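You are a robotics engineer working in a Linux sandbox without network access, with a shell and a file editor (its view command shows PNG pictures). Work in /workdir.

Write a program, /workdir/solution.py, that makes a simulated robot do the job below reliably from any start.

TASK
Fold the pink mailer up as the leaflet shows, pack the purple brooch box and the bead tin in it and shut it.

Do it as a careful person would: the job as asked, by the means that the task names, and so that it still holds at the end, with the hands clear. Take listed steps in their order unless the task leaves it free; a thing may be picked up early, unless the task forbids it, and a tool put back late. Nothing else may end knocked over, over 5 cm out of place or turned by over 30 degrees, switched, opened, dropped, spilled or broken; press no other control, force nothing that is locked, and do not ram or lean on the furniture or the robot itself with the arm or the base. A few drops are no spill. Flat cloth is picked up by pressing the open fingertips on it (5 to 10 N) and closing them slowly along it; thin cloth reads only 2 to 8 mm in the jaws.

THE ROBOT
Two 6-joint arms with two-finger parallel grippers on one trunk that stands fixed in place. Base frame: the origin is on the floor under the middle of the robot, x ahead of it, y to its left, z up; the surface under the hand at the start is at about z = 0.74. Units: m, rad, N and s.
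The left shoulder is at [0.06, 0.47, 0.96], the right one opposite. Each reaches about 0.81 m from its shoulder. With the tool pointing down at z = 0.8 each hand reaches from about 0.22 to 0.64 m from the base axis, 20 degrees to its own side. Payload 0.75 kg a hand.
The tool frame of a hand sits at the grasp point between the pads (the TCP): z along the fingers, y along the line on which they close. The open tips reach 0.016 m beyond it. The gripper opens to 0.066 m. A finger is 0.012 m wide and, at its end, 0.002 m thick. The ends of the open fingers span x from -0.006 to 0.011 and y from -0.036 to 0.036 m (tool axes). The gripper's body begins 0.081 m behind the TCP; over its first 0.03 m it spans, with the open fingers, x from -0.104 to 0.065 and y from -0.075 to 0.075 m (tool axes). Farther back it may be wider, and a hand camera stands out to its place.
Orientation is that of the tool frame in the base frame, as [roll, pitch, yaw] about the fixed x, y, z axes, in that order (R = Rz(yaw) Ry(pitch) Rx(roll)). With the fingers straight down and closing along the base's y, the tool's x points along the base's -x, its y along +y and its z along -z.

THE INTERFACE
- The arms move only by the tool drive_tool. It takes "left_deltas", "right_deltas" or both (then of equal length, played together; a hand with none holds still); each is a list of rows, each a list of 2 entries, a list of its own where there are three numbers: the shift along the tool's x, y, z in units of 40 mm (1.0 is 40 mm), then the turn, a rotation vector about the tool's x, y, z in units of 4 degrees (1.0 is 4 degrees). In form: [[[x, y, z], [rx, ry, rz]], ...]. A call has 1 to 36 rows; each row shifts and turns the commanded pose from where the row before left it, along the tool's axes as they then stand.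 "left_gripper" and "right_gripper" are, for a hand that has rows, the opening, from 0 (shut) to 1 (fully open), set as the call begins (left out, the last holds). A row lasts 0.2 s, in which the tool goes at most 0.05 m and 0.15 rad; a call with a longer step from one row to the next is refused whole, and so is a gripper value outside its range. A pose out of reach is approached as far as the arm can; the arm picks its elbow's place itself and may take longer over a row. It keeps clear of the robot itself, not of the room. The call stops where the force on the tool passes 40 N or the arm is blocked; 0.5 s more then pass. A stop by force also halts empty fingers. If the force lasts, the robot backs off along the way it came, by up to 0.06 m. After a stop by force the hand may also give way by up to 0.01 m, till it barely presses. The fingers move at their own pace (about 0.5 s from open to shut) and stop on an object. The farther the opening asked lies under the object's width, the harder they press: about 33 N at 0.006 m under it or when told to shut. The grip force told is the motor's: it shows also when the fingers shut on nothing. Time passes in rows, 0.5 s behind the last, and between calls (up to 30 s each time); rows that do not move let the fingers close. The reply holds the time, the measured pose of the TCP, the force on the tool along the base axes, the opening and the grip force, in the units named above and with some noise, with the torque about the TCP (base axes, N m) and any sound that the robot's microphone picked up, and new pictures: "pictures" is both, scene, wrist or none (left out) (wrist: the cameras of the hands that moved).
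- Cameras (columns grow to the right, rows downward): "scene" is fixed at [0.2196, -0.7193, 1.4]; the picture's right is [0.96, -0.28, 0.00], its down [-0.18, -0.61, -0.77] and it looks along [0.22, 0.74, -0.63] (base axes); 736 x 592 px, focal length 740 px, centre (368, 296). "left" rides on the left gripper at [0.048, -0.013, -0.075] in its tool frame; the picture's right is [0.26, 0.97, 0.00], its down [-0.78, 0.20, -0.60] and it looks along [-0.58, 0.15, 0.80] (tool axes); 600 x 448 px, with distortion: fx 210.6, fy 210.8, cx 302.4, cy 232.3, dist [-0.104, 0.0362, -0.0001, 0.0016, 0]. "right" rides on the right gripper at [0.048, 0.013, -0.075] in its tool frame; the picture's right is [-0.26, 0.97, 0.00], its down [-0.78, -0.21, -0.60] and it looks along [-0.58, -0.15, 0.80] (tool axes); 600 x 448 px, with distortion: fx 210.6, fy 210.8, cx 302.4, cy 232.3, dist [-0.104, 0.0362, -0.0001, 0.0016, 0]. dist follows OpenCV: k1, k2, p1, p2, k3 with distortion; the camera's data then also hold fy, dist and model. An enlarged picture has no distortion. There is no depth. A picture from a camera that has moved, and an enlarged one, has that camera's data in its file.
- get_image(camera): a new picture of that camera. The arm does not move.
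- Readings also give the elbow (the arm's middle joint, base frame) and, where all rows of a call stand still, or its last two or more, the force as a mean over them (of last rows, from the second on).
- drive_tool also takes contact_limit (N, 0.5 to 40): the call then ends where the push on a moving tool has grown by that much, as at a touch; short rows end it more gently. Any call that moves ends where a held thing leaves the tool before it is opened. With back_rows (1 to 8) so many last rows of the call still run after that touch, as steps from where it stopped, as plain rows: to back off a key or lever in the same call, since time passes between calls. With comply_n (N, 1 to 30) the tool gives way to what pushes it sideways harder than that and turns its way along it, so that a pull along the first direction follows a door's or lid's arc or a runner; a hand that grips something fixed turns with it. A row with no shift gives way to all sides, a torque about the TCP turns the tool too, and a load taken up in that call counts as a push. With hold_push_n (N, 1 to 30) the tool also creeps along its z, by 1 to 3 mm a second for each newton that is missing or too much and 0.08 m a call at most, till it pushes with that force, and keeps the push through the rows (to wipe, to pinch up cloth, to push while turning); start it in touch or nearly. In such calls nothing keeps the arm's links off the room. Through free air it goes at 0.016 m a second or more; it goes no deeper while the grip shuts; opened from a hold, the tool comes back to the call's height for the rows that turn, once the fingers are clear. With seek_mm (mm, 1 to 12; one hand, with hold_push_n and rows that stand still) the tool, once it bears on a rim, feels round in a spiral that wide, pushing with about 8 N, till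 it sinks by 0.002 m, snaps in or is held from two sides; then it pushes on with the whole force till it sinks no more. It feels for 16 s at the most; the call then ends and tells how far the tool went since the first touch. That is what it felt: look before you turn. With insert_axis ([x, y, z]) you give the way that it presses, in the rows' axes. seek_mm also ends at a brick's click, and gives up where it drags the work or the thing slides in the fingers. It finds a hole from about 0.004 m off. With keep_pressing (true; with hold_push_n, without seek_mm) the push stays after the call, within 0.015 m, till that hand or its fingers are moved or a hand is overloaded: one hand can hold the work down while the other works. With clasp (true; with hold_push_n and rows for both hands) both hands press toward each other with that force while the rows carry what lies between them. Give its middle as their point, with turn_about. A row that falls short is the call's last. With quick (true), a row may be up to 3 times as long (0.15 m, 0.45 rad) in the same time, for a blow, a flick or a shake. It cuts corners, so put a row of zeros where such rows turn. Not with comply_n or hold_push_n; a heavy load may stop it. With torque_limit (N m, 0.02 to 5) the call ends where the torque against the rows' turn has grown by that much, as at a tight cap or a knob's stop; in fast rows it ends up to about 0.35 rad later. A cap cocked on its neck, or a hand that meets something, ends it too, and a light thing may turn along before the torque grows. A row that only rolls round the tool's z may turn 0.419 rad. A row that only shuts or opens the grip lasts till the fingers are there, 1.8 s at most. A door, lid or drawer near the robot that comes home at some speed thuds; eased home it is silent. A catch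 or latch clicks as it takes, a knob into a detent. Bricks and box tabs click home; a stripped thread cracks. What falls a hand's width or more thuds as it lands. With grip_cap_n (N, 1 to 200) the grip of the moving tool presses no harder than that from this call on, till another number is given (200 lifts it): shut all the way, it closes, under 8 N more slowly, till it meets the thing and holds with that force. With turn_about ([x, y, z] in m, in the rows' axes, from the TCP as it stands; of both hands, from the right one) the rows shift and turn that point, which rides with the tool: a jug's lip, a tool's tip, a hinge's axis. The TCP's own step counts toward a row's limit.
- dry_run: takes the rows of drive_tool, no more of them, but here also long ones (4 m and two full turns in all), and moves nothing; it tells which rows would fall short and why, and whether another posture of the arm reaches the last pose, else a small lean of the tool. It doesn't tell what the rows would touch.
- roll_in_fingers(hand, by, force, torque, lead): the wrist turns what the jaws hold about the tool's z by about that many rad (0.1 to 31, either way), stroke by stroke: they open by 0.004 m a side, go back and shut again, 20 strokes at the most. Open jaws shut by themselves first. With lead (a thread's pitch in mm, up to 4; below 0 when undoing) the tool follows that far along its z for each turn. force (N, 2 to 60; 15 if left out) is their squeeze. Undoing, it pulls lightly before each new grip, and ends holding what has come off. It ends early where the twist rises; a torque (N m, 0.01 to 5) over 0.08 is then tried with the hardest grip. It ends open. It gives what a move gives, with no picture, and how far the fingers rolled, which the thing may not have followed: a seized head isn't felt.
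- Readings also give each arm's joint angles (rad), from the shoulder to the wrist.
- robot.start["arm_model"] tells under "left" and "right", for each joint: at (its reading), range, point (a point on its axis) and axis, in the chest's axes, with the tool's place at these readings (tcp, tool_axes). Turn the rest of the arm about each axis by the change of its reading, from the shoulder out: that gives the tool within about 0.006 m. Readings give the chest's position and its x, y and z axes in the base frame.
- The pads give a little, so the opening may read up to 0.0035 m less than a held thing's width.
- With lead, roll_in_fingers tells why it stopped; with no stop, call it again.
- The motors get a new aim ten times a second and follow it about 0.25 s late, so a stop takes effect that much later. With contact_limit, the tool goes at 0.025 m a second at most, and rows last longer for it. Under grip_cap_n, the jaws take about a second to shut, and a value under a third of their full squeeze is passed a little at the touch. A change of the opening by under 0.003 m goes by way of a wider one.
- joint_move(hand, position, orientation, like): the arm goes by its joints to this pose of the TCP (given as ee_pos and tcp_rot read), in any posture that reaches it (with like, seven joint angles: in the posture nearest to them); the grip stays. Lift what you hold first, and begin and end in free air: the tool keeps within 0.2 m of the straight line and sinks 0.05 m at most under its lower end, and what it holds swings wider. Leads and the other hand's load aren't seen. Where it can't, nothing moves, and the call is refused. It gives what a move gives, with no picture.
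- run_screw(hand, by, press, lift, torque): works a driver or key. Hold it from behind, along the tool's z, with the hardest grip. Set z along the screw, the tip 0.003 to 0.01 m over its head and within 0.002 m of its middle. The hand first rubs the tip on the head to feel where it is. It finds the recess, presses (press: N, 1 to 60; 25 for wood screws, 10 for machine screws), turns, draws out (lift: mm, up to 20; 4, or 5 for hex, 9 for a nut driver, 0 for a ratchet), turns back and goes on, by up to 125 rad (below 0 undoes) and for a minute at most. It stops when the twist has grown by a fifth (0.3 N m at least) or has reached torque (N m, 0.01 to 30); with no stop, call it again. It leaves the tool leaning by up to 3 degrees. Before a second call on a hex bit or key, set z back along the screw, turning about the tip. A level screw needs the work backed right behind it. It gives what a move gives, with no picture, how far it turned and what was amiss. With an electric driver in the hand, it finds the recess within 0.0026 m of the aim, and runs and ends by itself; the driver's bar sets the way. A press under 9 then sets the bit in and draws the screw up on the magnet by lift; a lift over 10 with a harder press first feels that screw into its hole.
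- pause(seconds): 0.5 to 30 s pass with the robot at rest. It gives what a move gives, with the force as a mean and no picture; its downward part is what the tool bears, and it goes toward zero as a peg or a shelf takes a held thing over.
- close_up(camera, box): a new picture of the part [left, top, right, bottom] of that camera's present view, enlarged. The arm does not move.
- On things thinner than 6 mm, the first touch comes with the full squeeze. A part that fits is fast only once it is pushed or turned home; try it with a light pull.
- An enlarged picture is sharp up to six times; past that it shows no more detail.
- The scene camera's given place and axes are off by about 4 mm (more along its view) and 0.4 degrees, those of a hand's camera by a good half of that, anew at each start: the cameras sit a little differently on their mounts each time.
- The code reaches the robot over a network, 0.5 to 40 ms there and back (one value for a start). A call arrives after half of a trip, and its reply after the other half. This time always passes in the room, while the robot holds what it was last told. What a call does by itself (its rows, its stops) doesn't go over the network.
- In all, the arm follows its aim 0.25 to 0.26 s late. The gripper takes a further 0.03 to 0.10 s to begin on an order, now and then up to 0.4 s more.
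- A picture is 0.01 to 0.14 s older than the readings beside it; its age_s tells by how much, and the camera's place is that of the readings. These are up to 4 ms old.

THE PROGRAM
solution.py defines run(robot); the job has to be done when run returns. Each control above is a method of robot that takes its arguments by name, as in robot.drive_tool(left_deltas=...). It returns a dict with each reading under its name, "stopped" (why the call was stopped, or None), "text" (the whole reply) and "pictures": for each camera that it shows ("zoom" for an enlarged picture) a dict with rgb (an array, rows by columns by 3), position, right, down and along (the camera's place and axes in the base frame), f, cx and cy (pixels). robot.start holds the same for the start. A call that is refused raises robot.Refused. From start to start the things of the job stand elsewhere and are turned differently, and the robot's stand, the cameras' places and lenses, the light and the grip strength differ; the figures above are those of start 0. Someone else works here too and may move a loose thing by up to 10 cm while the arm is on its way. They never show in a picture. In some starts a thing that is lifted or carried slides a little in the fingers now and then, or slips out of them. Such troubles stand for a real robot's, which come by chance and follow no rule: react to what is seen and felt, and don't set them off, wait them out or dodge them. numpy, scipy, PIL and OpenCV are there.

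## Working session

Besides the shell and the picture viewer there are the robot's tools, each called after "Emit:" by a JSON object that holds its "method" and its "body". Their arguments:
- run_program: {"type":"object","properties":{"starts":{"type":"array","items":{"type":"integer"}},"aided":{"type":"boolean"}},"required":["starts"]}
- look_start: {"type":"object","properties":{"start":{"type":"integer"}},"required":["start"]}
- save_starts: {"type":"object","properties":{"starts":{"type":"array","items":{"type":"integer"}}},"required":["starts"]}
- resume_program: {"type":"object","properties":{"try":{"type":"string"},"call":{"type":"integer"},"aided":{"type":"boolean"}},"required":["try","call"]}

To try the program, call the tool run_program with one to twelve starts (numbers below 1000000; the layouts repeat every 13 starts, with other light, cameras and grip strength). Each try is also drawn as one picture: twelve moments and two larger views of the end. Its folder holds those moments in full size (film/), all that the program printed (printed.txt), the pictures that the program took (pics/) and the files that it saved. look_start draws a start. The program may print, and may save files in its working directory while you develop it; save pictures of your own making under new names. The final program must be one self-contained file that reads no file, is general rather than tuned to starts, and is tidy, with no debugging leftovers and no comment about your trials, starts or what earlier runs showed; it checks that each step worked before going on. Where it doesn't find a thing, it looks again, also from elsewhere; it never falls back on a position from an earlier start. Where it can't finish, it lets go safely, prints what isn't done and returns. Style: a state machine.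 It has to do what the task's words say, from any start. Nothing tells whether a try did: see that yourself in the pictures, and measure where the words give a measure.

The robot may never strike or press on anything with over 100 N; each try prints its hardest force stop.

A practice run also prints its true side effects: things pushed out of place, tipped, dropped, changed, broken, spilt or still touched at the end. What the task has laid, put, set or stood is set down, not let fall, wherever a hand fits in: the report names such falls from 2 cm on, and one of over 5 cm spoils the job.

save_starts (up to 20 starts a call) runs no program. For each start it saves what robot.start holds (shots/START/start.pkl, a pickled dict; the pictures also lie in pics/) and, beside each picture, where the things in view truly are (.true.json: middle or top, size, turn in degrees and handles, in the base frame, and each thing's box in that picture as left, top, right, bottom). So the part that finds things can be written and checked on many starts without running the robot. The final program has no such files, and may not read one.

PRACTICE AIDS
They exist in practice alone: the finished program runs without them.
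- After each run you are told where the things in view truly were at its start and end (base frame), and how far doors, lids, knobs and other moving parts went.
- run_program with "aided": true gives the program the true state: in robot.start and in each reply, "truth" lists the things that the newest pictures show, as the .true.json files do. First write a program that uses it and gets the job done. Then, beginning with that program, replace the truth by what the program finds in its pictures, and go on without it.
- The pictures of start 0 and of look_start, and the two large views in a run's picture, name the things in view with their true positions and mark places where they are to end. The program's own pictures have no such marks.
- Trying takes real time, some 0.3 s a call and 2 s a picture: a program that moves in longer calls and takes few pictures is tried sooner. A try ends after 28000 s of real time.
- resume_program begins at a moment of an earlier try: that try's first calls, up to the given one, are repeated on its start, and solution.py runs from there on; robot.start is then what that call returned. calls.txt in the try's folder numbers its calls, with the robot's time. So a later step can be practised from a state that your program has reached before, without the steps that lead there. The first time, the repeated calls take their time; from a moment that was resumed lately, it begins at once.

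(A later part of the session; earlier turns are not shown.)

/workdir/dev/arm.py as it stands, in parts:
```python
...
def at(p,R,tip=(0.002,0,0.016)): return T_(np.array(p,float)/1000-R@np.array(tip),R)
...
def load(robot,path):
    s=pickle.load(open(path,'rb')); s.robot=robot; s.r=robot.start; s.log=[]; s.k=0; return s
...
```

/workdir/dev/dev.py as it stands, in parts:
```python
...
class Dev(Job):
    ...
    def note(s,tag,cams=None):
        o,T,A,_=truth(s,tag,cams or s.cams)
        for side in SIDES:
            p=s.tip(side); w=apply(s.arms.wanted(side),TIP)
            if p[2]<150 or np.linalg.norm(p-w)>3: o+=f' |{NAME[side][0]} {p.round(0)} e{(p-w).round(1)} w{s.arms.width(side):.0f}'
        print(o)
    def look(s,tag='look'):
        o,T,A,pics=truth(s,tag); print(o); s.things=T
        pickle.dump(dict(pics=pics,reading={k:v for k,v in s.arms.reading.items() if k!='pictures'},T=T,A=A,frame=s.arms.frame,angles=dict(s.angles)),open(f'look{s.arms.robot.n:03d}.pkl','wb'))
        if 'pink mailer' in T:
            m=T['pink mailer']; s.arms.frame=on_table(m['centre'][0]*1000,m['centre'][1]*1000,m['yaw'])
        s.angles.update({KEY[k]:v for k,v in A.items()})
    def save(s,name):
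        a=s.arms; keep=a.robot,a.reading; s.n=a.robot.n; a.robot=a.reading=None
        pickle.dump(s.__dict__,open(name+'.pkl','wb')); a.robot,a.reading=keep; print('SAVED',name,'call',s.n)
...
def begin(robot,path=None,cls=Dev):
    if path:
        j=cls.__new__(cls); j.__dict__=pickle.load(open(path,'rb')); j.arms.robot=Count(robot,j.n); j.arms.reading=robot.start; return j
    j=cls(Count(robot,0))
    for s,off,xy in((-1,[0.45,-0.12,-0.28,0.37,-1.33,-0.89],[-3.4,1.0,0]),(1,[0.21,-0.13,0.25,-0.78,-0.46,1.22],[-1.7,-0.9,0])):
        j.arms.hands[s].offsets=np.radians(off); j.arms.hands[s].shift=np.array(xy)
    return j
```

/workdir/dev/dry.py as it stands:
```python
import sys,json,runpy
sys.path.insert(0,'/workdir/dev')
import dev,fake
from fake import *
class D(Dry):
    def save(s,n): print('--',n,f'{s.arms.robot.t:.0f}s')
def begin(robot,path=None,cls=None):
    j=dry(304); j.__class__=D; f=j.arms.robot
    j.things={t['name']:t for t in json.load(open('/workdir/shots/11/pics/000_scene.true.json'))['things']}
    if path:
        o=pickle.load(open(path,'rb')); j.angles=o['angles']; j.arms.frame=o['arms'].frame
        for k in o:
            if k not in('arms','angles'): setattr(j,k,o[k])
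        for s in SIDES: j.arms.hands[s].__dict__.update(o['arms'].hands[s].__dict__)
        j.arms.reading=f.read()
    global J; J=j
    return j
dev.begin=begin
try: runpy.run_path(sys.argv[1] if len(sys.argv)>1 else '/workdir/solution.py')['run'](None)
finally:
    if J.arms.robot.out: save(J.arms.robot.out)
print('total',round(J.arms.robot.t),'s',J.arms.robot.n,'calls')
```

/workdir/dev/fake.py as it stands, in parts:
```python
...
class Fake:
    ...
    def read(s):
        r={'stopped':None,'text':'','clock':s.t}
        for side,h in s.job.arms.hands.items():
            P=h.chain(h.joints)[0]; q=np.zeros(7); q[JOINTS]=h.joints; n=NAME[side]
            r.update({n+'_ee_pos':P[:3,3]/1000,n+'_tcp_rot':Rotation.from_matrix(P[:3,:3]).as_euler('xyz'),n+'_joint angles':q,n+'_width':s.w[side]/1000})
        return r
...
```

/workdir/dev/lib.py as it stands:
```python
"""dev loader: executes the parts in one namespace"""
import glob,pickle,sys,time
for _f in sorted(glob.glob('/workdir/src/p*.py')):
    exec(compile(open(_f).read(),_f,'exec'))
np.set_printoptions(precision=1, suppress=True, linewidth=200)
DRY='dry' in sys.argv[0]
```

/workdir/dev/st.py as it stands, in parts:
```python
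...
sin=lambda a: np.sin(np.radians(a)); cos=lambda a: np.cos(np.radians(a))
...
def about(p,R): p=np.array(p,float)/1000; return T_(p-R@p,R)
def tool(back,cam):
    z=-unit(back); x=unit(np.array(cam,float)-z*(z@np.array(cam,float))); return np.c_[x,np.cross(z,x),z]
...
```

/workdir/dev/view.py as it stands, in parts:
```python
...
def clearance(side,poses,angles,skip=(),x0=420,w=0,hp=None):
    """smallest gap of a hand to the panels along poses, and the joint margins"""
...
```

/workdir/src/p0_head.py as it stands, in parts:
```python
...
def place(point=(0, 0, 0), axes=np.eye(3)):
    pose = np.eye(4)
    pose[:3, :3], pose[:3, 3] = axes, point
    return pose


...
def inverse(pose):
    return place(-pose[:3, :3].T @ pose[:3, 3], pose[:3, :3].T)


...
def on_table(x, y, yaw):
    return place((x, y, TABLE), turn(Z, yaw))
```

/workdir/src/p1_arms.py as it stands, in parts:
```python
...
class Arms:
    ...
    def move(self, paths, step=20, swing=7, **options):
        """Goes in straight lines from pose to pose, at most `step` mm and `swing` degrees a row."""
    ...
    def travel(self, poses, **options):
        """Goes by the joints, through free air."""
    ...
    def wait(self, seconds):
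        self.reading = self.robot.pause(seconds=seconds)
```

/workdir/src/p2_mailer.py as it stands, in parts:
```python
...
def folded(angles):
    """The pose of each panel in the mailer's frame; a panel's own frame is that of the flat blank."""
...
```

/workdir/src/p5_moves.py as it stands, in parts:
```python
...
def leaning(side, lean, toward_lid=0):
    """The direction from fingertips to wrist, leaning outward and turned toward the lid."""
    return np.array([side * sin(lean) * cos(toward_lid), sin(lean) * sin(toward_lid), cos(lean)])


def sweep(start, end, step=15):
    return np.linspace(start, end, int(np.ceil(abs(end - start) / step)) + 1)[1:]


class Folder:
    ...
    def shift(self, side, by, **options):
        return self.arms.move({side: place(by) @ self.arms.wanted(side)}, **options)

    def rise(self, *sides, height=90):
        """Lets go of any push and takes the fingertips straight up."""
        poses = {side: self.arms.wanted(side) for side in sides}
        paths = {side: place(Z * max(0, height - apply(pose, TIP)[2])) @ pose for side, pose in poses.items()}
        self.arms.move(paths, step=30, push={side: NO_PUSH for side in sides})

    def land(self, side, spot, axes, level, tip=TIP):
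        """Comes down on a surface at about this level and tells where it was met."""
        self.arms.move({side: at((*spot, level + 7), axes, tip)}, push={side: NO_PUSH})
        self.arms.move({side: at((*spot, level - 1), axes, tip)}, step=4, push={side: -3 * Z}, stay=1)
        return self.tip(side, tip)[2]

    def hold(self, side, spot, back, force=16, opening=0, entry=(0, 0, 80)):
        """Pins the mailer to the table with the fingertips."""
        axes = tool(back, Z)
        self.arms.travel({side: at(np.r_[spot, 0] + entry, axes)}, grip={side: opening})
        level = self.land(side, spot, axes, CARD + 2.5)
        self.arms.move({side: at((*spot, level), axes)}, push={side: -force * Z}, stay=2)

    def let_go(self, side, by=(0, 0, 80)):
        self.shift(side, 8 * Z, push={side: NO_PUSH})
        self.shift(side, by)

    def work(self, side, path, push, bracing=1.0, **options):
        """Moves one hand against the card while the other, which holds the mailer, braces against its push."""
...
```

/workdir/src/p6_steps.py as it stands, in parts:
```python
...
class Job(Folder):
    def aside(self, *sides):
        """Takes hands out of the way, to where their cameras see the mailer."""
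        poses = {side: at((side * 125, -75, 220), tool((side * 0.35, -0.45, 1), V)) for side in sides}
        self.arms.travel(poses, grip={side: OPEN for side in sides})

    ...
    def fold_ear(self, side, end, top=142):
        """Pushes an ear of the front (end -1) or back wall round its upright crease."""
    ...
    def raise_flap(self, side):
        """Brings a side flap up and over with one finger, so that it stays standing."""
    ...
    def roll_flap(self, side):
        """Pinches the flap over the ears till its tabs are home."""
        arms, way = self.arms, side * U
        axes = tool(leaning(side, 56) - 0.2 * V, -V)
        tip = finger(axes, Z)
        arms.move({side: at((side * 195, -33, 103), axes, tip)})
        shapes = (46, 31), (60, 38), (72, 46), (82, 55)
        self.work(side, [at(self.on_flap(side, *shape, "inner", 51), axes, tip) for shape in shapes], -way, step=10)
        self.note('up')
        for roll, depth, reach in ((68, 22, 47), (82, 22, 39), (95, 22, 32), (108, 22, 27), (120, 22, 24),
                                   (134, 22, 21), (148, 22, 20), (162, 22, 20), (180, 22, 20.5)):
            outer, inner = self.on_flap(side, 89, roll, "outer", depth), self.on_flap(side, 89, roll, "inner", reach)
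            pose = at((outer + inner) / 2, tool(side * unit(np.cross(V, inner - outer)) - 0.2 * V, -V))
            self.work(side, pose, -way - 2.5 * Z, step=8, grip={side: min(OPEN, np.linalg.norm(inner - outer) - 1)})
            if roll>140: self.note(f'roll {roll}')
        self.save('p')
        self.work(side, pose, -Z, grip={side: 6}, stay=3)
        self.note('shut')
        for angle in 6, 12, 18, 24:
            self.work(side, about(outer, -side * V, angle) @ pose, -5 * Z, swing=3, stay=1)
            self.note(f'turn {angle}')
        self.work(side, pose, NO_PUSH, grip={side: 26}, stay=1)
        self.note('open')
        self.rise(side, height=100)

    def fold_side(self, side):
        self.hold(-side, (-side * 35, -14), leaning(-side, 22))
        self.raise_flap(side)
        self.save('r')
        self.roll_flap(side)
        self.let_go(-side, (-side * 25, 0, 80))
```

```bash
cd /workdir && grep -n "tin" -i runs/022_start11/solution.py dev/st.py | head -20; python3 - <<'E'
import json
for t in json.load(open('/workdir/shots/11/pics/000_scene.true.json'))['things']:
    if 'tin' in t['name'] or 'brooch' in t['name'] or 'inside' in t['name']: print(t)
E
python3 - <<'E'
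p='/workdir/src/p6_steps.py'; s=open(p).read()
a=s.index("        self.save('p')"); 
s=s[:a]+'''        self.work(side, pose, -Z, grip={side: 6}, stay=3)
        self.work(side, about(outer, -side * V, 20) @ pose, -5 * Z, swing=3, stay=3)
        self.note('turned')
        self.work(side, pose, NO_PUSH, grip={side: 26}, stay=1)
        self.rise(side, height=85)
        self.angles.update({("outer", side): 90, ("top", side): 80, ("inner", side): 100,
                            ("back ear", side): 90, ("front ear", side): 90})

    def seat_flap(self, side):
        """Presses on top of a rolled side wall."""
        arms, spot = self.arms, (side * 92, -12)
        axes = tool(Z + 0.1 * side * U - 0.25 * V, -V)
        arms.move({side: at((*spot, 85), axes)}, grip={side: 0}, stay=2)
        level = self.land(side, spot, axes, 66)
        for force in 8, 14:
            arms.move({side: at((*spot, level - 1), axes)}, push={side: -force * Z}, stay=3)
        self.note(f'seated {level:.1f}')
        self.rise(side, height=90)

    def fold_side(self, side):
        self.hold(-side, (-side * 24, -18), leaning(-side, 21))
        self.raise_flap(side)
        self.roll_flap(side)
        self.seat_flap(side)
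        self.let_go(-side, (-side * 10, 0, 85))

    def carry_to(self, side, goal):
        """Moves the mailer by a finished side wall."""
        arms = self.arms
        pose = at((side * 95, -22, 44), tool(Z - 0.3 * V, -V))
        arms.travel({side: place(50 * Z - 15 * V) @ pose}, grip={side: 40})
        arms.move({side: pose})
        arms.move({side: pose}, grip={side: 0}, stay=3)
        arms.move({side: inverse(arms.frame) @ goal @ pose}, step=8, swing=3, stay=1)
        arms.frame = goal
        arms.move({side: pose}, grip={side: 40}, stay=2)
        self.shift(side, 50 * Z - 15 * V)

    def on_panel(self, name, changes, spot, back, camera):
        """A pose with the fingers in a panel's plane; spot and directions are those of the flat blank."""
        return folded({**self.angles, **changes})[name] @ at((*spot, CARD / 2), tool((*back, 0), np.r_[camera, 0]))

    def bend_wings(self, top=85, lean=38):
        """Takes both wings between the jaws and turns them forward."""
        arms = self.arms

        def held(side, angle, out=0):
            back = np.array([side * sin(lean), cos(lean)])
            return self.on_panel(("wing", side), {("wing", side): angle}, (side * 120, 200) + out * back, back, (0, 1))

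        first = {side: self.angles["wing", side] for side in SIDES}
        arms.travel({side: held(side, first[side], 60) for side in SIDES}, grip={side: 44 for side in SIDES})
        arms.move({side: held(side, first[side]) for side in SIDES})
        arms.move({side: held(side, first[side]) for side in SIDES}, grip={side: 0 for side in SIDES}, stay=3)
        self.note('forked')
        arms.move({side: [held(side, angle) for angle in np.linspace(first[side], top, 7)] for side in SIDES}, swing=5)
        self.note('turned')
        arms.wait(4)
        arms.move({side: [held(side, angle) for angle in sweep(top, 50)] for side in SIDES})
        self.angles.update({("wing", side): 45 for side in SIDES})
        arms.move({side: held(side, 50) for side in SIDES}, grip={side: 30 for side in SIDES}, stay=2)
        arms.move({side: held(side, 50, 55) for side in SIDES})
        self.note('bent')

    def crease_wings(self):
        """Pinches each wing toward the lid, one finger behind the lid, so that it stays square."""
        arms, lid = self.arms, folded(self.angles)["lid"]

        def astride(side, u, ahead, behind):
            axes = tool((side * sin(58), cos(58), 0), V)
            return lid @ at((side * u, 196, CARD / 2 + (ahead - behind) / 2), axes)

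        def go(u, ahead, behind, **options):
            arms.move({side: astride(side, u, ahead, behind) for side in SIDES},
                      grip={side: ahead + behind for side in SIDES}, **options)

        arms.travel({side: astride(side, 165, 28, 16) for side in SIDES}, grip={side: 44 for side in SIDES})
        go(88, 30, 14, step=10)
        self.note('88')
        go(66, 30, 3, step=6)
        self.note('66')
        go(52, 15, 2, step=4, stay=2)
        self.note('pinched')
        arms.wait(4)
        self.note('pinched')
        go(66, 30, 10, step=6)
        go(150, 30, 14)
        self.angles.update({("wing", side): 88 for side in SIDES})

    def bend_tuck(self, side=RIGHT, top=100, lean=40):
        """Takes the tuck flap between the jaws and turns it forward."""
        arms, back = self.arms, np.array([side * sin(lean), cos(lean)])

        def held(angle, out=0):
            return self.on_panel("tuck", {"tuck": angle}, (side * 42, 275) + out * back, back, (0, 1))

        first = self.angles["tuck"]
        self.hold(-side, (-side * 24, -22), leaning(-side, 21))
        arms.travel({side: held(first, 60)}, grip={side: 44})
        arms.move({side: held(first)})
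        arms.move({side: held(first)}, grip={side: 0}, stay=3)
        self.note('forked')
        arms.move({side: [held(angle) for angle in sweep(first, top)]}, swing=5)
        self.note('turned')
        arms.wait(3)
        arms.move({side: [held(angle) for angle in sweep(top, 52)]})
        self.angles["tuck"] = 50
        arms.move({side: held(52)}, grip={side: 30}, stay=2)
        arms.move({side: held(52, 55)})
        self.let_go(-side, (-side * 10, -10, 85))
'''
open(p,'w').write(s)
E
cat > solution.py <<'E'
import sys
sys.path.insert(0,'/workdir/dev')
from dev import *
def run(robot):
    j=begin(robot,'/workdir/runs/043_start11/a.pkl'); j.cams=('scene',)
    j.carry_to(LEFT,on_table(415,0,-90)); j.aside(*SIDES); j.look()
    j.hold(LEFT,(-20,-20),leaning(LEFT,21)); j.fold_ear(RIGHT,-1); j.rise(LEFT); j.aside(*SIDES); j.look(); j.save('a')
    j.fold_side(RIGHT); j.aside(*SIDES); j.look(); j.save('b')
    j.bend_wings(); j.crease_wings(); j.aside(*SIDES); j.look(); j.save('c')
    j.bend_tuck(); j.aside(*SIDES); j.look(); j.save('d')
E
python3 dev/dry.py 2>&1 | grep -v "off" | tail -70 | cut -c1-200
```

```text
runs/022_start11/solution.py:8:    # park the tin
runs/022_start11/solution.py:9:    t=j.things['bead tin']; p=np.array(t['centre'])*1000; yaw=wrap(t['yaw'],180)
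{'name': 'purple brooch box', 'centre': [0.402, 0.331, 0.749], 'size': [0.075, 0.054, 0.018], 'yaw': -103.0, 'tilt': 0, 'foot_top_z': [0.74, 0.758], 'box': [268, 188, 300, 225]}
{'name': 'pink mailer inside', 'top': [0.308, 0.001, 0.743], 'size': [0.152, 0.096], 'yaw': -88.0}
{'name': 'bead tin', 'centre': [0.474, -0.226, 0.748], 'size': [0.062, 0.046, 0.017], 'yaw': 56.0, 'tilt': 0, 'foot_top_z': [0.74, 0.757], 'box': [462, 442, 515, 507]}
8s carry_to:208 Lfinger/Lfront ear=-1 Lfinger/Louter=-1 Lfinger/Ltop=-1 Lfinger/Linner=-1
10s carry_to:209 Lfinger/Lfront ear=-1 Lfinger/Louter=-1 Lfinger/Ltop=-1 Lfinger/Linner=-1
45s fold_ear:123 Rfinger/Rfront ear=-1
-- a 63s
114s fold_side:198>roll_flap:168 Rfinger/Rfront ear=1
115s fold_side:198>roll_flap:174 Rfinger/Rfront ear=-0
116s fold_side:198>roll_flap:174 Rfinger/Rfront ear=-0
117s fold_side:198>roll_flap:174 R pitch=18 Rfinger/Rfront ear=-0
118s fold_side:198>roll_flap:174 Rfinger/Rfront ear=-0
118s fold_side:198>roll_flap:174 Rfinger/Rfront ear=-0
119s fold_side:198>roll_flap:174 Rfinger/Rfront ear=-0
120s fold_side:198>roll_flap:174 Rfinger/Rfront ear=-0
120s fold_side:198>roll_flap:174 Rfinger/Rfront ear=-0
121s fold_side:198>roll_flap:174 Rfinger/Rfront ear=-1
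122s fold_side:198>roll_flap:176 Rfinger/Rfront ear=-1
125s fold_side:198>roll_flap:177 Rfinger/Rfront ear=-1 hands=9
126s fold_side:198>roll_flap:179 Rfinger/Rfront ear=5
127s fold_side:198>roll_flap:180 Rfinger/Rfront ear=6
129s fold_side:199>seat_flap:189 Rfinger/Rtop=7 Rfinger/Rinner=7
130s fold_side:199>seat_flap:189 Rfinger/Router=3 Rfinger/Rtop=-1 Rfinger/Rinner=-1
132s fold_side:199>seat_flap:191 Rfinger/Router=3 Rfinger/Rtop=-1 Rfinger/Rinner=-1
133s fold_side:199>seat_flap:191 Rfinger/Router=3 Rfinger/Rtop=-1 Rfinger/Rinner=-1
-- b 145s
157s bend_wings:229 Lfinger/Lwing=-1 Rfinger/Rwing=-1
Traceback (most recent call last):
  File "/workdir/dev/dry.py", line 19, in <module>
    try: runpy.run_path(sys.argv[1] if len(sys.argv)>1 else '/workdir/solution.py')['run'](None)
         ~~~~~~~~~~~~~~~~~~~~~~~~~~~~~~~~~~~~~~~~~~~~~~~~~~~~~~~~~~~~~~~~~~~~~~~~~~~~~~~~~^^^^^^
  File "/workdir/solution.py", line 9, in run
    j.bend_wings(); j.crease_wings(); j.aside(*SIDES); j.look(); j.save('c')
    ~~~~~~~~~~~~^^
  File "/workdir/src/p6_steps.py", line 231, in bend_wings
    arms.move({side: [held(side, angle) for angle in np.linspace(first[side], top, 7)] for side in SIDES}, swing=5)
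    ~~~~~~~~~^^^^^^^^^^^^^^^^^^^^^^^^^^^^^^^^^^^^^^^^^^^^^^^^^^^^^^^^^^^^^^^^^^^^^^^^^^^^^^^^^^^^^^^^^^^^^^^^^^^^^^
  File "/workdir/src/p1_arms.py", line 150, in move
    tracks[side].append(self.hands[side].solve(pose, tracks[side][-1]))
                        ~~~~~~~~~~~~~~~~~~~~~~^^^^^^^^^^^^^^^^^^^^^^^^
  File "/workdir/src/p1_arms.py", line 87, in solve
    raise Trouble(f"the {self.name} arm cannot take the joint angles {np.degrees(joints).round()}")
lib.Trouble: the left arm cannot take the joint angles [ 41.  22.  99.  -0.  27. 187.]
```

```bash
cd /workdir && cat > dev/c7.py <<'E'
from view import *
A={'front':84,'back':84}
for s in SIDES: A.update({('outer',s):90,('top',s):82,('inner',s):98,('back ear',s):90,('front ear',s):90})
def onp(name,ch,spot,back,cam): return folded({**A,**ch})[name]@at((*spot,CARD/2),tool((*back,0),np.r_[cam,0]))
def ev(side,name,poses,angs,x0,extra={}):
    c,p,l,jm=clearance(side,poses,{**A,**extra},skip=list(PANELS),x0=x0)
    if c[0]==-99: return 'X'
    best=c
    for P,a in list(zip(poses,angs))[::3]:
        cc=clearance(side,[P],{**A,**extra,name:a},skip=[name],x0=x0)[0]
        if cc[0]>-99: best=min(best,cc)
    return f'{best} pitch {p} lim {l} jump {jm}'
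for x0 in 380,415:
  for cam in 1,-1:
    for lean in 25,40,55,70,85:
        b=np.array([sin(lean),cos(lean)]); an=np.linspace(0,85,10)
        print('wing',x0,cam,lean,ev(1,('wing',1),[onp(('wing',1),{('wing',1):a},(120,200),b,(-cam*cos(lean),cam*sin(lean))) for a in an],an,x0))
  for cam in 1,-1:
    for lean in 25,40,55,70:
        b=np.array([sin(lean),cos(lean)]); an=np.linspace(0,100,10)
        print('tuck',x0,cam,lean,ev(1,'tuck',[onp('tuck',{'tuck':a},(42,275),b,(-cam*cos(lean),cam*sin(lean))) for a in an],an,x0,{('wing',1):88,('wing',-1):88}))
E
python3 dev/c7.py
```

```text
wing 380 1 25 X
wing 380 1 40 X
wing 380 1 55 X
wing 380 1 70 X
wing 380 1 85 X
wing 380 -1 25 (27, 'finger/lid') pitch 44 lim 38 jump 16
wing 380 -1 40 (28, 'finger/lid') pitch 20 lim 40 jump 32
wing 380 -1 55 X
wing 380 -1 70 X
wing 380 -1 85 X
tuck 380 1 25 X
tuck 380 1 40 (0, 'finger/Rwing') pitch 8 lim 36 jump 38
tuck 380 1 55 (-1, 'finger/Rwing') pitch 25 lim 6 jump 34
tuck 380 1 70 (0, 'finger/Rwing') pitch 46 lim 31 jump 19
tuck 380 -1 25 (9, 'finger/Rwing') pitch 21 lim 29 jump 43
tuck 380 -1 40 (0, 'finger/Rwing') pitch 7 lim 36 jump 29
tuck 380 -1 55 X
tuck 380 -1 70 X
wing 415 1 25 X
wing 415 1 40 X
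wing 415 1 55 X
wing 415 1 70 X
wing 415 1 85 X
wing 415 -1 25 (27, 'finger/lid') pitch 48 lim 32 jump 15
wing 415 -1 40 (28, 'finger/lid') pitch 23 lim 34 jump 30
wing 415 -1 55 X
wing 415 -1 70 X
wing 415 -1 85 X
tuck 415 1 25 X
tuck 415 1 40 X
tuck 415 1 55 (-1, 'finger/Rwing') pitch 27 lim 10 jump 34
tuck 415 1 70 (0, 'finger/Rwing') pitch 47 lim 32 jump 19
tuck 415 -1 25 (9, 'finger/Rwing') pitch 19 lim 17 jump 43
tuck 415 -1 40 (0, 'finger/Rwing') pitch 5 lim 29 jump 62
tuck 415 -1 55 X
tuck 415 -1 70 X
```

```bash
cd /workdir && python3 - <<'E'
p='/workdir/src/p6_steps.py'; s=open(p).read()
s=s.replace("def bend_wings(self, top=85, lean=38)","def bend_wings(self, top=85, lean=32)")
s=s.replace("(side * 120, 200) + out * back, back, (0, 1))","(side * 121, 200) + out * back, back, (side, 0))")
s=s.replace("def bend_tuck(self, side=RIGHT, top=100, lean=40)","def bend_tuck(self, side=RIGHT, top=92, lean=24)")
s=s.replace("(side * 42, 275) + out * back, back, (0, 1))","(side * 36, 274) + out * back, back, (side, 0))")
s=s.replace("-side * V, 20) @ pose","-side * V, 16) @ pose")
open(p,'w').write(s)
E
python3 dev/dry.py 2>&1 | grep -v "off" | sed -n '/-- b/,$p' | tail -50 | cut -c1-200
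```

```text
-- b 145s
151s bend_wings:229 Lfinger/Lwing=-1 Rfinger/Rwing=-1
155s bend_wings:231 Lfinger/Lwing=-1 Rfinger/Rwing=-1
168s crease_wings:252 Lfinger/Lwing=3 Rfinger/Rwing=3
170s crease_wings:253>go:249 Lfinger/Lwing=-1 Rfinger/Rwing=-1
171s crease_wings:255>go:249 Lfinger/lid=2 Lfinger/Lwing=-1 Rfinger/lid=2 Rfinger/Rwing=-1
173s crease_wings:257>go:249 Lfinger/lid=-1 Lfinger/tuck=3 Lfinger/Lwing=-1 Rfinger/lid=-1 Rfinger/tuck=3 Rfinger/Rwing=-1 Lroot/Lwing=4 Rroot/Rwing=4
178s crease_wings:261>go:249 Lfinger/Lwing=-1 Lroot/Lwing=7 Rfinger/Rwing=-1 Rroot/Rwing=7
180s crease_wings:262>go:249 Lfinger/Lwing=-1 Rfinger/Rwing=-1
-- c 189s
197s bend_tuck:273>hold:44 Lrail/Lwing=5
199s bend_tuck:273>hold:45 Lrail/Lwing=-1
200s bend_tuck:273>hold:45 Lrail/Lwing=-1
201s bend_tuck:273>hold:46 Lrail/Lwing=-1
Traceback (most recent call last):
  File "/workdir/dev/dry.py", line 19, in <module>
    try: runpy.run_path(sys.argv[1] if len(sys.argv)>1 else '/workdir/solution.py')['run'](None)
         ~~~~~~~~~~~~~~~~~~~~~~~~~~~~~~~~~~~~~~~~~~~~~~~~~~~~~~~~~~~~~~~~~~~~~~~~~~~~~~~~~^^^^^^
  File "/workdir/solution.py", line 10, in run
    j.bend_tuck(); j.aside(*SIDES); j.look(); j.save('d')
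    ~~~~~~~~~~~^^
  File "/workdir/src/p6_steps.py", line 274, in bend_tuck
    arms.travel({side: held(first, 60)}, grip={side: 44})
    ~~~~~~~~~~~^^^^^^^^^^^^^^^^^^^^^^^^^^^^^^^^^^^^^^^^^^
  File "/workdir/src/p1_arms.py", line 156, in travel
    ends = {side: self.hands[side].posture(self.frame @ pose) for side, pose in poses.items()}
                  ~~~~~~~~~~~~~~~~~~~~~~~~^^^^^^^^^^^^^^^^^^^
  File "/workdir/src/p1_arms.py", line 92, in posture
    joints = self.invert(pose, USUAL_JOINTS)
  File "/workdir/src/p1_arms.py", line 71, in invert
    raise Trouble(f"the {self.name} hand cannot reach its place")
lib.Trouble: the right hand cannot reach its place
```

```bash
cd /workdir && python3 - <<'E'
p='/workdir/src/p6_steps.py'; s=open(p).read()
s=s.replace("""        self.hold(-side, (-side * 24, -22), leaning(-side, 21))
        arms.travel({side: held(first, 60)}, grip={side: 44})
""","""        self.hold_rim(-side)
        arms.travel({side: place(side * 85 * U) @ held(first, 10)}, grip={side: 44})
""")
s=s.replace("""        self.let_go(-side, (-side * 10, -10, 85))
""","""        self.let_go(-side, (-side * 30, 0, 30))
""")
s=s.replace('''    def bend_tuck(''','''    def hold_rim(self, side, force=14):
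        """Pins the mailer by the top of a finished side wall, clear of the lid's way."""
        self.hold(side, (side * 95.5, -22), leaning(side, 30), force, entry=(side * 25, 0, 35), level=66, camera=-V)

    def bend_tuck(''')
open(p,'w').write(s)
p='/workdir/src/p5_moves.py'; s=open(p).read()
a=s.index("    def hold("); b=s.index("    def let_go(")
s=s[:a]+'''    def hold(self, side, spot, back, force=16, entry=(0, 0, 75), level=CARD + 2.5, camera=Z):
        """Pins the mailer to the table with the fingertips."""
        axes = tool(back, camera)
        self.arms.travel({side: at(np.r_[spot, level] + entry, axes)}, grip={side: 0})
        level = self.land(side, spot, axes, level)
        self.arms.move({side: at((*spot, level), axes)}, push={side: -force * Z}, stay=2)

'''+s[b:]
open(p,'w').write(s)
E
sed -i "s/j.fold_side(RIGHT); j.aside(\*SIDES); j.look(); j.save('b')/j.fold_side(RIGHT); j.aside(*SIDES); j.look(); j.carry_to(RIGHT,on_table(380,0,-90)); j.aside(*SIDES); j.look(); j.save('b')/" solution.py
python3 dev/dry.py 2>&1 | grep -v "off" | sed -n '/-- b/,$p' | tail -50 | cut -c1-200
```

```text
-- b 162s
168s bend_wings:229 Lfinger/Lwing=-1 Rfinger/Rwing=-1
172s bend_wings:231 Lfinger/Lwing=-1 Rfinger/Rwing=-1
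185s crease_wings:252 Lfinger/Lwing=6 Rfinger/Rwing=6
187s crease_wings:253>go:249 Lfinger/Lwing=-1 Rfinger/Rwing=-1
189s crease_wings:255>go:249 Lfinger/lid=2 Lfinger/Lwing=-1 Rfinger/lid=2 Rfinger/Rwing=-1
190s crease_wings:257>go:249 Lfinger/lid=-1 Lfinger/tuck=3 Lfinger/Lwing=-1 Rfinger/lid=-1 Rfinger/tuck=3 Rfinger/Rwing=-1 Lroot/Lwing=4 Rroot/Rwing=4
195s crease_wings:261>go:249 Lfinger/Lwing=-1 Lroot/Lwing=7 Rfinger/Rwing=-1 Rroot/Rwing=7
197s crease_wings:262>go:249 Lfinger/Lwing=-1 Rfinger/Rwing=-1
-- c 206s
214s bend_tuck:277>hold_rim:267 Lfinger/Louter=1 Lfinger/Ltop=0 Lfinger/Linner=2 Lfinger/Lfront ear=5
215s bend_tuck:277>hold_rim:267 Lfinger/Lfront ear=6 Lfinger/Louter=2 Lfinger/Ltop=1 Lfinger/Linner=3
222s bend_tuck:280 Rfinger/tuck=-1
226s bend_tuck:282 Rfinger/tuck=-1
-- d 241s
total 241 s 109 calls
```

Emit:
{"method": "resume_program", "body": {"try": "043_start11", "call": 291, "aided": true}}

```text
start 11: the program crashed; ended at 670 s after 135 calls; force stops 0; side effects: none; picture: runs/044_start11/film.png
truly, at the start (base frame, m): pink mailer middle [0.304, 0.0, 0.741], turned -88.0 degrees; purple brooch box middle [0.402, 0.331, 0.749], turned -103.0 degrees; pink mailer inside top [0.308, 0.001, 0.743], turned -88.0 degrees; bead tin middle [0.474, -0.226, 0.748], turned 56.0 degrees; pink mailer right outer wall middle [0.31, -0.128, 0.741], turned to 0.0 degrees (shut 90.0, open 0.0); pink mailer right wall top middle [0.311, -0.162, 0.741], turned to 0.0 degrees (shut 90.0, open 0.0); pink mailer right back ear middle [0.4, -0.118, 0.741], turned to 0.0 degrees (shut 90.0, open 0.0); pink mailer right inner wall middle [0.313, -0.196, 0.741], turned to 0.0 degrees (shut 90.0, open 0.0); pink mailer right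 front ear middle [0.219, -0.126, 0.741], turned to -0.0 degrees (shut 90.0, open 0.0); pink mailer left back ear middle [0.39, 0.126, 0.741], turned to 0.0 degrees (shut 90.0, open 0.0); pink mailer left inner wall middle [0.296, 0.196, 0.741], turned to 0.0 degrees (shut 90.0, open 0.0); pink mailer left wall top middle [0.297, 0.163, 0.741], turned to 0.0 degrees (shut 90.0, open 0.0); pink mailer back wall middle [0.397, 0.004, 0.741], turned to -0.0 degrees (shut 90.0, open 0.0); pink mailer left outer wall middle [0.299, 0.129, 0.741], turned to 0.0 degrees (shut 90.0, open 0.0); pink mailer right lid wing middle [0.493, -0.101, 0.741], turned to 0.0 degrees (shut 90.0, open 0.0); pink mailer front wall middle [0.213, -0.004, 0.741], turned to 0.0 degrees (shut 90.0, open 0.0)
truly, at the end (base frame, m): pink mailer middle [0.431, 0.055, 0.803], turned -123.0 degrees; purple brooch box middle [0.402, 0.331, 0.749], turned -103.0 degrees; pink mailer inside top [0.432, 0.054, 0.799], turned -123.0 degrees; bead tin middle [0.397, -0.424, 0.748], turned 0.0 degrees; pink mailer left outer wall middle [0.51, 0.121, 0.806], turned to 89.6 degrees (shut 90.0, open 0.0); pink mailer left inner wall middle [0.507, 0.114, 0.806], turned to 98.1 degrees (shut 90.0, open 0.0); pink mailer left back ear middle [0.512, 0.115, 0.769], turned to 89.5 degrees (shut 90.0, open 0.0); pink mailer left wall top middle [0.534, 0.101, 0.809], turned to 81.1 degrees (shut 90.0, open 0.0); pink mailer back wall middle [0.462, 0.035, 0.742], turned to 84.3 degrees (shut 90.0, open 0.0); pink mailer front wall middle [0.451, 0.042, 0.868], turned to 87.0 degrees (shut 90.0, open 0.0); pink mailer left lid wing middle [0.594, 0.07, 0.759], turned to 49.1 degrees (shut 90.0, open 0.0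); pink mailer right inner wall middle [0.325, -0.11, 0.803], turned to -0.9 degrees (shut 90.0, open 0.0); pink mailer right wall top middle [0.343, -0.082, 0.803], turned to 1.2 degrees (shut 90.0, open 0.0); pink mailer right front ear middle [0.399, -0.044, 0.842], turned to 78.7 degrees (shut 90.0, open 0.0); pink mailer right outer wall middle [0.361, -0.054, 0.803], turned to 0.6 degrees (shut 90.0, open 0.0); pink mailer lid middle [0.537, -0.015, 0.742], turned to 0.0 degrees (shut 90.0, open 0.0)
truly, parts that move: pink mailer right outer wall turns from 90 (shut) to 0 (open) degrees: 0 at the start, 0 to 12.4 on the way, 0.6 at the end; pink mailer right wall top turns from 90 (shut) to 0 (open) degrees: 0 at the start, 0 to 16.9 on the way, 1.2 at the end; pink mailer right back ear turns from 90 (shut) to 0 (open) degrees: 0 at the start, 0 to 83.6 on the way, 83.3 at the end; pink mailer right inner wall turns from 90 (shut) to 0 (open) degrees: 0 at the start, -1 to 14.5 on the way, -0.9 at the end; pink mailer right front ear turns from 90 (shut) to 0 (open) degrees: -0 at the start, -0 to 141.6 on the way, 78.7 at the end; pink mailer left back ear turns from 90 (shut) to 0 (open) degrees: 0 at the start, 0 to 90.3 on the way, 89.5 at the end; pink mailer left inner wall turns from 90 (shut) to 0 (open) degrees: 0 at the start, 0 to 103.6 on the way, 98.1 at the end; pink mailer left wall top turns from 90 (shut) to 0 (open) degrees: 0 at the start, 0 to 82.8 on the way, 81.1 at the end
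fe=79
SAVED b call 395
[399 621s] forked: M=359,13,-78 bw=84 fw=85 lbe=90 lfe=90 liw=98 llw=4 low=90 lwt=81 rbe=83 rfe=79 |l [-123.   73.  138.] e[-2.5 -0.8 -1.6] w2 |r [118.  75. 137.] e[-2.6 -0.1 -2. ] w2
[401 626s] turned: M=357,20,-82 bw=84 fw=85 lbe=90 lfe=90 liw=98 llw=89 low=90 lwt=81 rbe=83 rfe=79 rlw=81 |l [-92.  42. 141.] e[-2.4  0.5 -1.2] w2 |r [ 89.  41. 142.] e[-1.  -0.7 -1. ] w2
[406 635s] bent: M=360,16,-80 bw=84 fw=84 lbe=90 lfe=90 liw=98 llw=50 low=90 lwt=81 rbe=83 rfe=79 rlw=45 |r [124.  31. 195.] e[-3.2 -0.4  4.3] w30
[409 642s] 88: M=446,30,-118 tilt84 fw=84 lbe=90 lfe=90 liw=98 low=90 lwt=81 rbe=83 rfe=79 rlw=36 |l [-88.  65. 136.] e[ 0.4 -2.1 -0.5] w44 |r [ 86.  67. 136.] e[-1.7  0.1  0.4] w44
[411 644s] 66: M=435,47,-123 tilt84 fw=85 lbe=90 lfe=90 liw=98 low=90 lwt=81 rbe=83 rfe=79 rlw=36 |l [-67.  60. 136.] e[-0.7 -1.7 -0.7] w32 |r [ 64.  61. 136.] e[-2.  -0.6 -0.5] w33
[413 645s] pinched: M=431,54,-123 tilt84 bw=84 fw=87 l=-84 lbe=90 lfe=90 liw=98 low=90 lwt=81 rbe=83 rfe=79 rlw=36 |l [-54.  69. 135.] e[-1.5 -0.  -0.9] w17 |r [ 52.  69. 136.] e[-0.   0.5  0.4] w17
[415 650s] pinched: M=431,54,-123 tilt84 bw=84 fw=87 l=-84 lbe=90 lfe=90 liw=98 low=90 lwt=81 rbe=83 rfe=79 rlw=36 |l [-53.  69. 135.] e[-1.   0.4 -0.8] w17 |r [ 51.  70. 137.] e[-0.8  1.1  0.7] w17
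[422 662s] look: M=431,55,-123 tilt84 bw=84 fw=87 l=-84 lbe=90 lfe=90 liw=98 low=90 lwt=81 rbe=83 rfe=79 rlw=36
SAVED c call 422
Traceback (most recent call last):
  File "solution.py", line 10, in run
    j.bend_tuck(); j.aside(*SIDES); j.look(); j.save('d')
    ~~~~~~~~~~~^^
  File "/workdir/src/p6_steps.py", line 278, in bend_tuck
    arms.travel({side: place(side * 85 * U) @ held(first, 10)}, grip={side: 44})
    ~~~~~~~~~~~^^^^^^^^^^^^^^^^^^^^^^^^^^^^^^^^^^^^^^^^^^^^^^^^^^^^^^^^^^^^^^^^^
  File "/workdir/src/p1_arms.py", line 156, in travel
    ends = {side: self.hands[side].posture(self.frame @ pose) for side, pose in poses.items()}
                  ~~~~~~~~~~~~~~~~~~~~~~~~^^^^^^^^^^^^^^^^^^^
  File "/workdir/src/p1_arms.py", line 92, in posture
    joints = self.invert(pose, USUAL_JOINTS)
  File "/workdir/src/p1_arms.py", line 71, in invert
    raise Trouble(f"the {self.name} hand cannot reach its place")
lib.Trouble: the right hand cannot reach its place
```

```bash
cd /workdir && head -32 runs/044_start11/printed.txt | sed 's/lbe=90 lfe=90 liw=9[0-9] llw=4 low=90 lwt=8[0-9] //' | cut -c1-230
```

```text
[301 464s] look: M=418,3,-89 bw=84 fw=84 rbe=84 rfe=4
[310 487s] behind: M=418,3,-89 bw=84 fw=84 lbe=90 lfe=90 liw=98 low=90 lwt=81 rbe=84 rfe=4 |l [-23. -20.   5.] e[-3.2  0.  -0.2] w0 |r [138. -86.  17.] e[-2.1  0.6  1.9] w0
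[312 492s] top: M=418,3,-89 bw=84 fw=84 lbe=90 lfe=90 liw=98 low=90 lwt=81 rbe=84 rfe=142 |l [-23. -20.   5.] e[-3.2 -0.1 -0.2] w0 |r [ 66. -31.  16.] e[1.9 1.3 0.6] w0
[321 510s] look: M=415,6,-89 bw=84 fw=84 rbe=84 rfe=81
SAVED a call 321
[331 532s] touch: M=416,5,-89 bw=84 fw=84 lbe=90 lfe=90 liw=98 low=90 lwt=81 rbe=83 rfe=81 |l [-27. -18.   5.] e[-2.6 -0.  -0.4] w0 |r [194.  -4.   4.] e[ 2.7  0.3 -2.1] w66
   off [-5.1  2.   4.4] [-5.1  0.  -2.9]
   off [-15.5  -5.7   5.7] [-3.7  0.  -6.1]
   off [-8.9 -5.7 -3.2] [-3.6  0.  -6.3]
   off [-7.6 -7.5 -4.7] [-3.8  0.  -5.9]
[337 538s] pried: M=417,6,-88 bw=84 fw=84 lbe=90 lfe=90 liw=98 low=90 lwt=81 rbe=83 rfe=81 rwt=2 |l [-27. -18.   5.] e[-2.8  0.4  0. ] w0 |r [175. -13.  53.] e[-6.5 -9.4 -5. ] w66
[339 539s] set: M=417,6,-88 bw=84 fw=84 lbe=90 lfe=90 liw=98 low=90 lwt=81 rbe=83 rfe=81 rwt=2 |l [-27. -18.   5.] e[-2.9  0.4  0.2] w0 |r [191.  -3.  67.] e[-2.9  1.4  3.9] w66
[344 545s] low: M=417,6,-88 bw=84 fw=84 lbe=90 lfe=90 liw=98 low=90 lwt=81 rbe=83 rfe=81 rwt=2 |l [-27. -18.   5.] e[-3.   0.4  0.1] w0 |r [207.  -3.  35.] e[-3.7  1.4  6.5] w66
[346 546s] under: M=417,6,-88 bw=84 fw=84 lbe=90 lfe=90 liw=98 low=90 lwt=81 rbe=83 rfe=81 |l [-27. -18.   5.] e[-3.   0.3  0.1] w0 |r [188.  -3.  30.] e[-1.7  1.3  2. ] w66
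[348 551s] over: M=416,6,-88 bw=84 fw=84 lbe=90 lfe=90 liw=98 low=90 lwt=81 rbe=83 rfe=81 |l [-27. -18.   5.] e[-3.   0.2  0.1] w0 |r [ 55.  -8. 114.] e[-2.9 -3.8 -0.5] w66
[351 558s] rest: M=416,6,-88 bw=84 fw=84 rbe=83 rfe=81 |l [-27. -18.   5.] e[-3.   0.3  0.1] w0 |r [179.  -5. 153.] e[-4.  -0.8  3.2] w66
[354 563s] up: M=416,6,-88 bw=84 fw=84 lbe=90 lfe=90 liw=98 low=90 lwt=81 rbe=83 rfe=91 |l [-27. -18.   5.] e[-3.   0.2  0.1] w0 |r [ 81. -35.  78.] e[-3.7 -2.1  1.6] w66
[362 569s] roll 148: M=416,6,-88 bw=84 fw=84 lbe=90 lfe=90 liw=98 low=90 lwt=81 rbe=83 rfe=90 |l [-27. -18.   5.] e[-2.9  0.2  0.1] w0 |r [ 90. -36.  42.] e[-0.7 -3.2 -2.5] w20
[364 570s] roll 162: M=416,6,-88 bw=84 fw=84 lbe=90 lfe=90 liw=98 low=90 lwt=81 rbe=83 rfe=92 |l [-27. -18.   5.] e[-2.9  0.2  0.1] w0 |r [ 91. -35.  40.] e[-1.  -2.4 -2.8] w15
[366 571s] roll 180: M=416,6,-88 bw=84 fw=84 lbe=90 lfe=90 liw=98 low=90 lwt=81 rbe=83 rfe=92 |l [-27. -18.   5.] e[-2.9  0.2  0.1] w0 |r [ 94. -35.  38.] e[-1.6 -2.3 -3.4] w8
[369 575s] turned: M=416,6,-88 bw=84 fw=84 lbe=90 lfe=90 liw=98 low=90 lwt=81 rbe=83 rfe=90 |l [-27. -18.   5.] e[-3.   0.2  0.1] w0 |r [ 97. -35.  34.] e[ 1.2 -2.4 -6.2] w7
[377 583s] seated 61.8: M=416,6,-88 bw=84 fw=84 lbe=90 lfe=90 liw=98 low=90 lwt=81 rbe=83 rfe=59 |l [-27. -18.   5.] e[-3.1  0.1  0.1] w0 |r [102. -21.  42.] e[  9.9  -9.4 -18.4] w0
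[385 595s] look: M=416,6,-88 bw=84 fw=84 rbe=83 rfe=65
[395 614s] look: M=359,13,-78 bw=84 fw=84 rbe=83 rfe=79
SAVED b call 395
[399 621s] forked: M=359,13,-78 bw=84 fw=85 rbe=83 rfe=79 |l [-123.   73.  138.] e[-2.5 -0.8 -1.6] w2 |r [118.  75. 137.] e[-2.6 -0.1 -2. ] w2
[401 626s] turned: M=357,20,-82 bw=84 fw=85 lbe=90 lfe=90 liw=98 llw=89 low=90 lwt=81 rbe=83 rfe=79 rlw=81 |l [-92.  42. 141.] e[-2.4  0.5 -1.2] w2 |r [ 89.  41. 142.] e[-1.  -0.7 -1. ] w2
[406 635s] bent: M=360,16,-80 bw=84 fw=84 lbe=90 lfe=90 liw=98 llw=50 low=90 lwt=81 rbe=83 rfe=79 rlw=45 |r [124.  31. 195.] e[-3.2 -0.4  4.3] w30
[409 642s] 88: M=446,30,-118 tilt84 fw=84 lbe=90 lfe=90 liw=98 low=90 lwt=81 rbe=83 rfe=79 rlw=36 |l [-88.  65. 136.] e[ 0.4 -2.1 -0.5] w44 |r [ 86.  67. 136.] e[-1.7  0.1  0.4] w44
[411 644s] 66: M=435,47,-123 tilt84 fw=85 lbe=90 lfe=90 liw=98 low=90 lwt=81 rbe=83 rfe=79 rlw=36 |l [-67.  60. 136.] e[-0.7 -1.7 -0.7] w32 |r [ 64.  61. 136.] e[-2.  -0.6 -0.5] w33
[413 645s] pinched: M=431,54,-123 tilt84 bw=84 fw=87 l=-84 lbe=90 lfe=90 liw=98 low=90 lwt=81 rbe=83 rfe=79 rlw=36 |l [-54.  69. 135.] e[-1.5 -0.  -0.9] w17 |r [ 52.  69. 136.] e[-0.   0.5  0.4] w17
[415 650s] pinched: M=431,54,-123 tilt84 bw=84 fw=87 l=-84 lbe=90 lfe=90 liw=98 low=90 lwt=81 rbe=83 rfe=79 rlw=36 |l [-53.  69. 135.] e[-1.   0.4 -0.8] w17 |r [ 51.  70. 137.] e[-0.8  1.1  0.7] w17
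```

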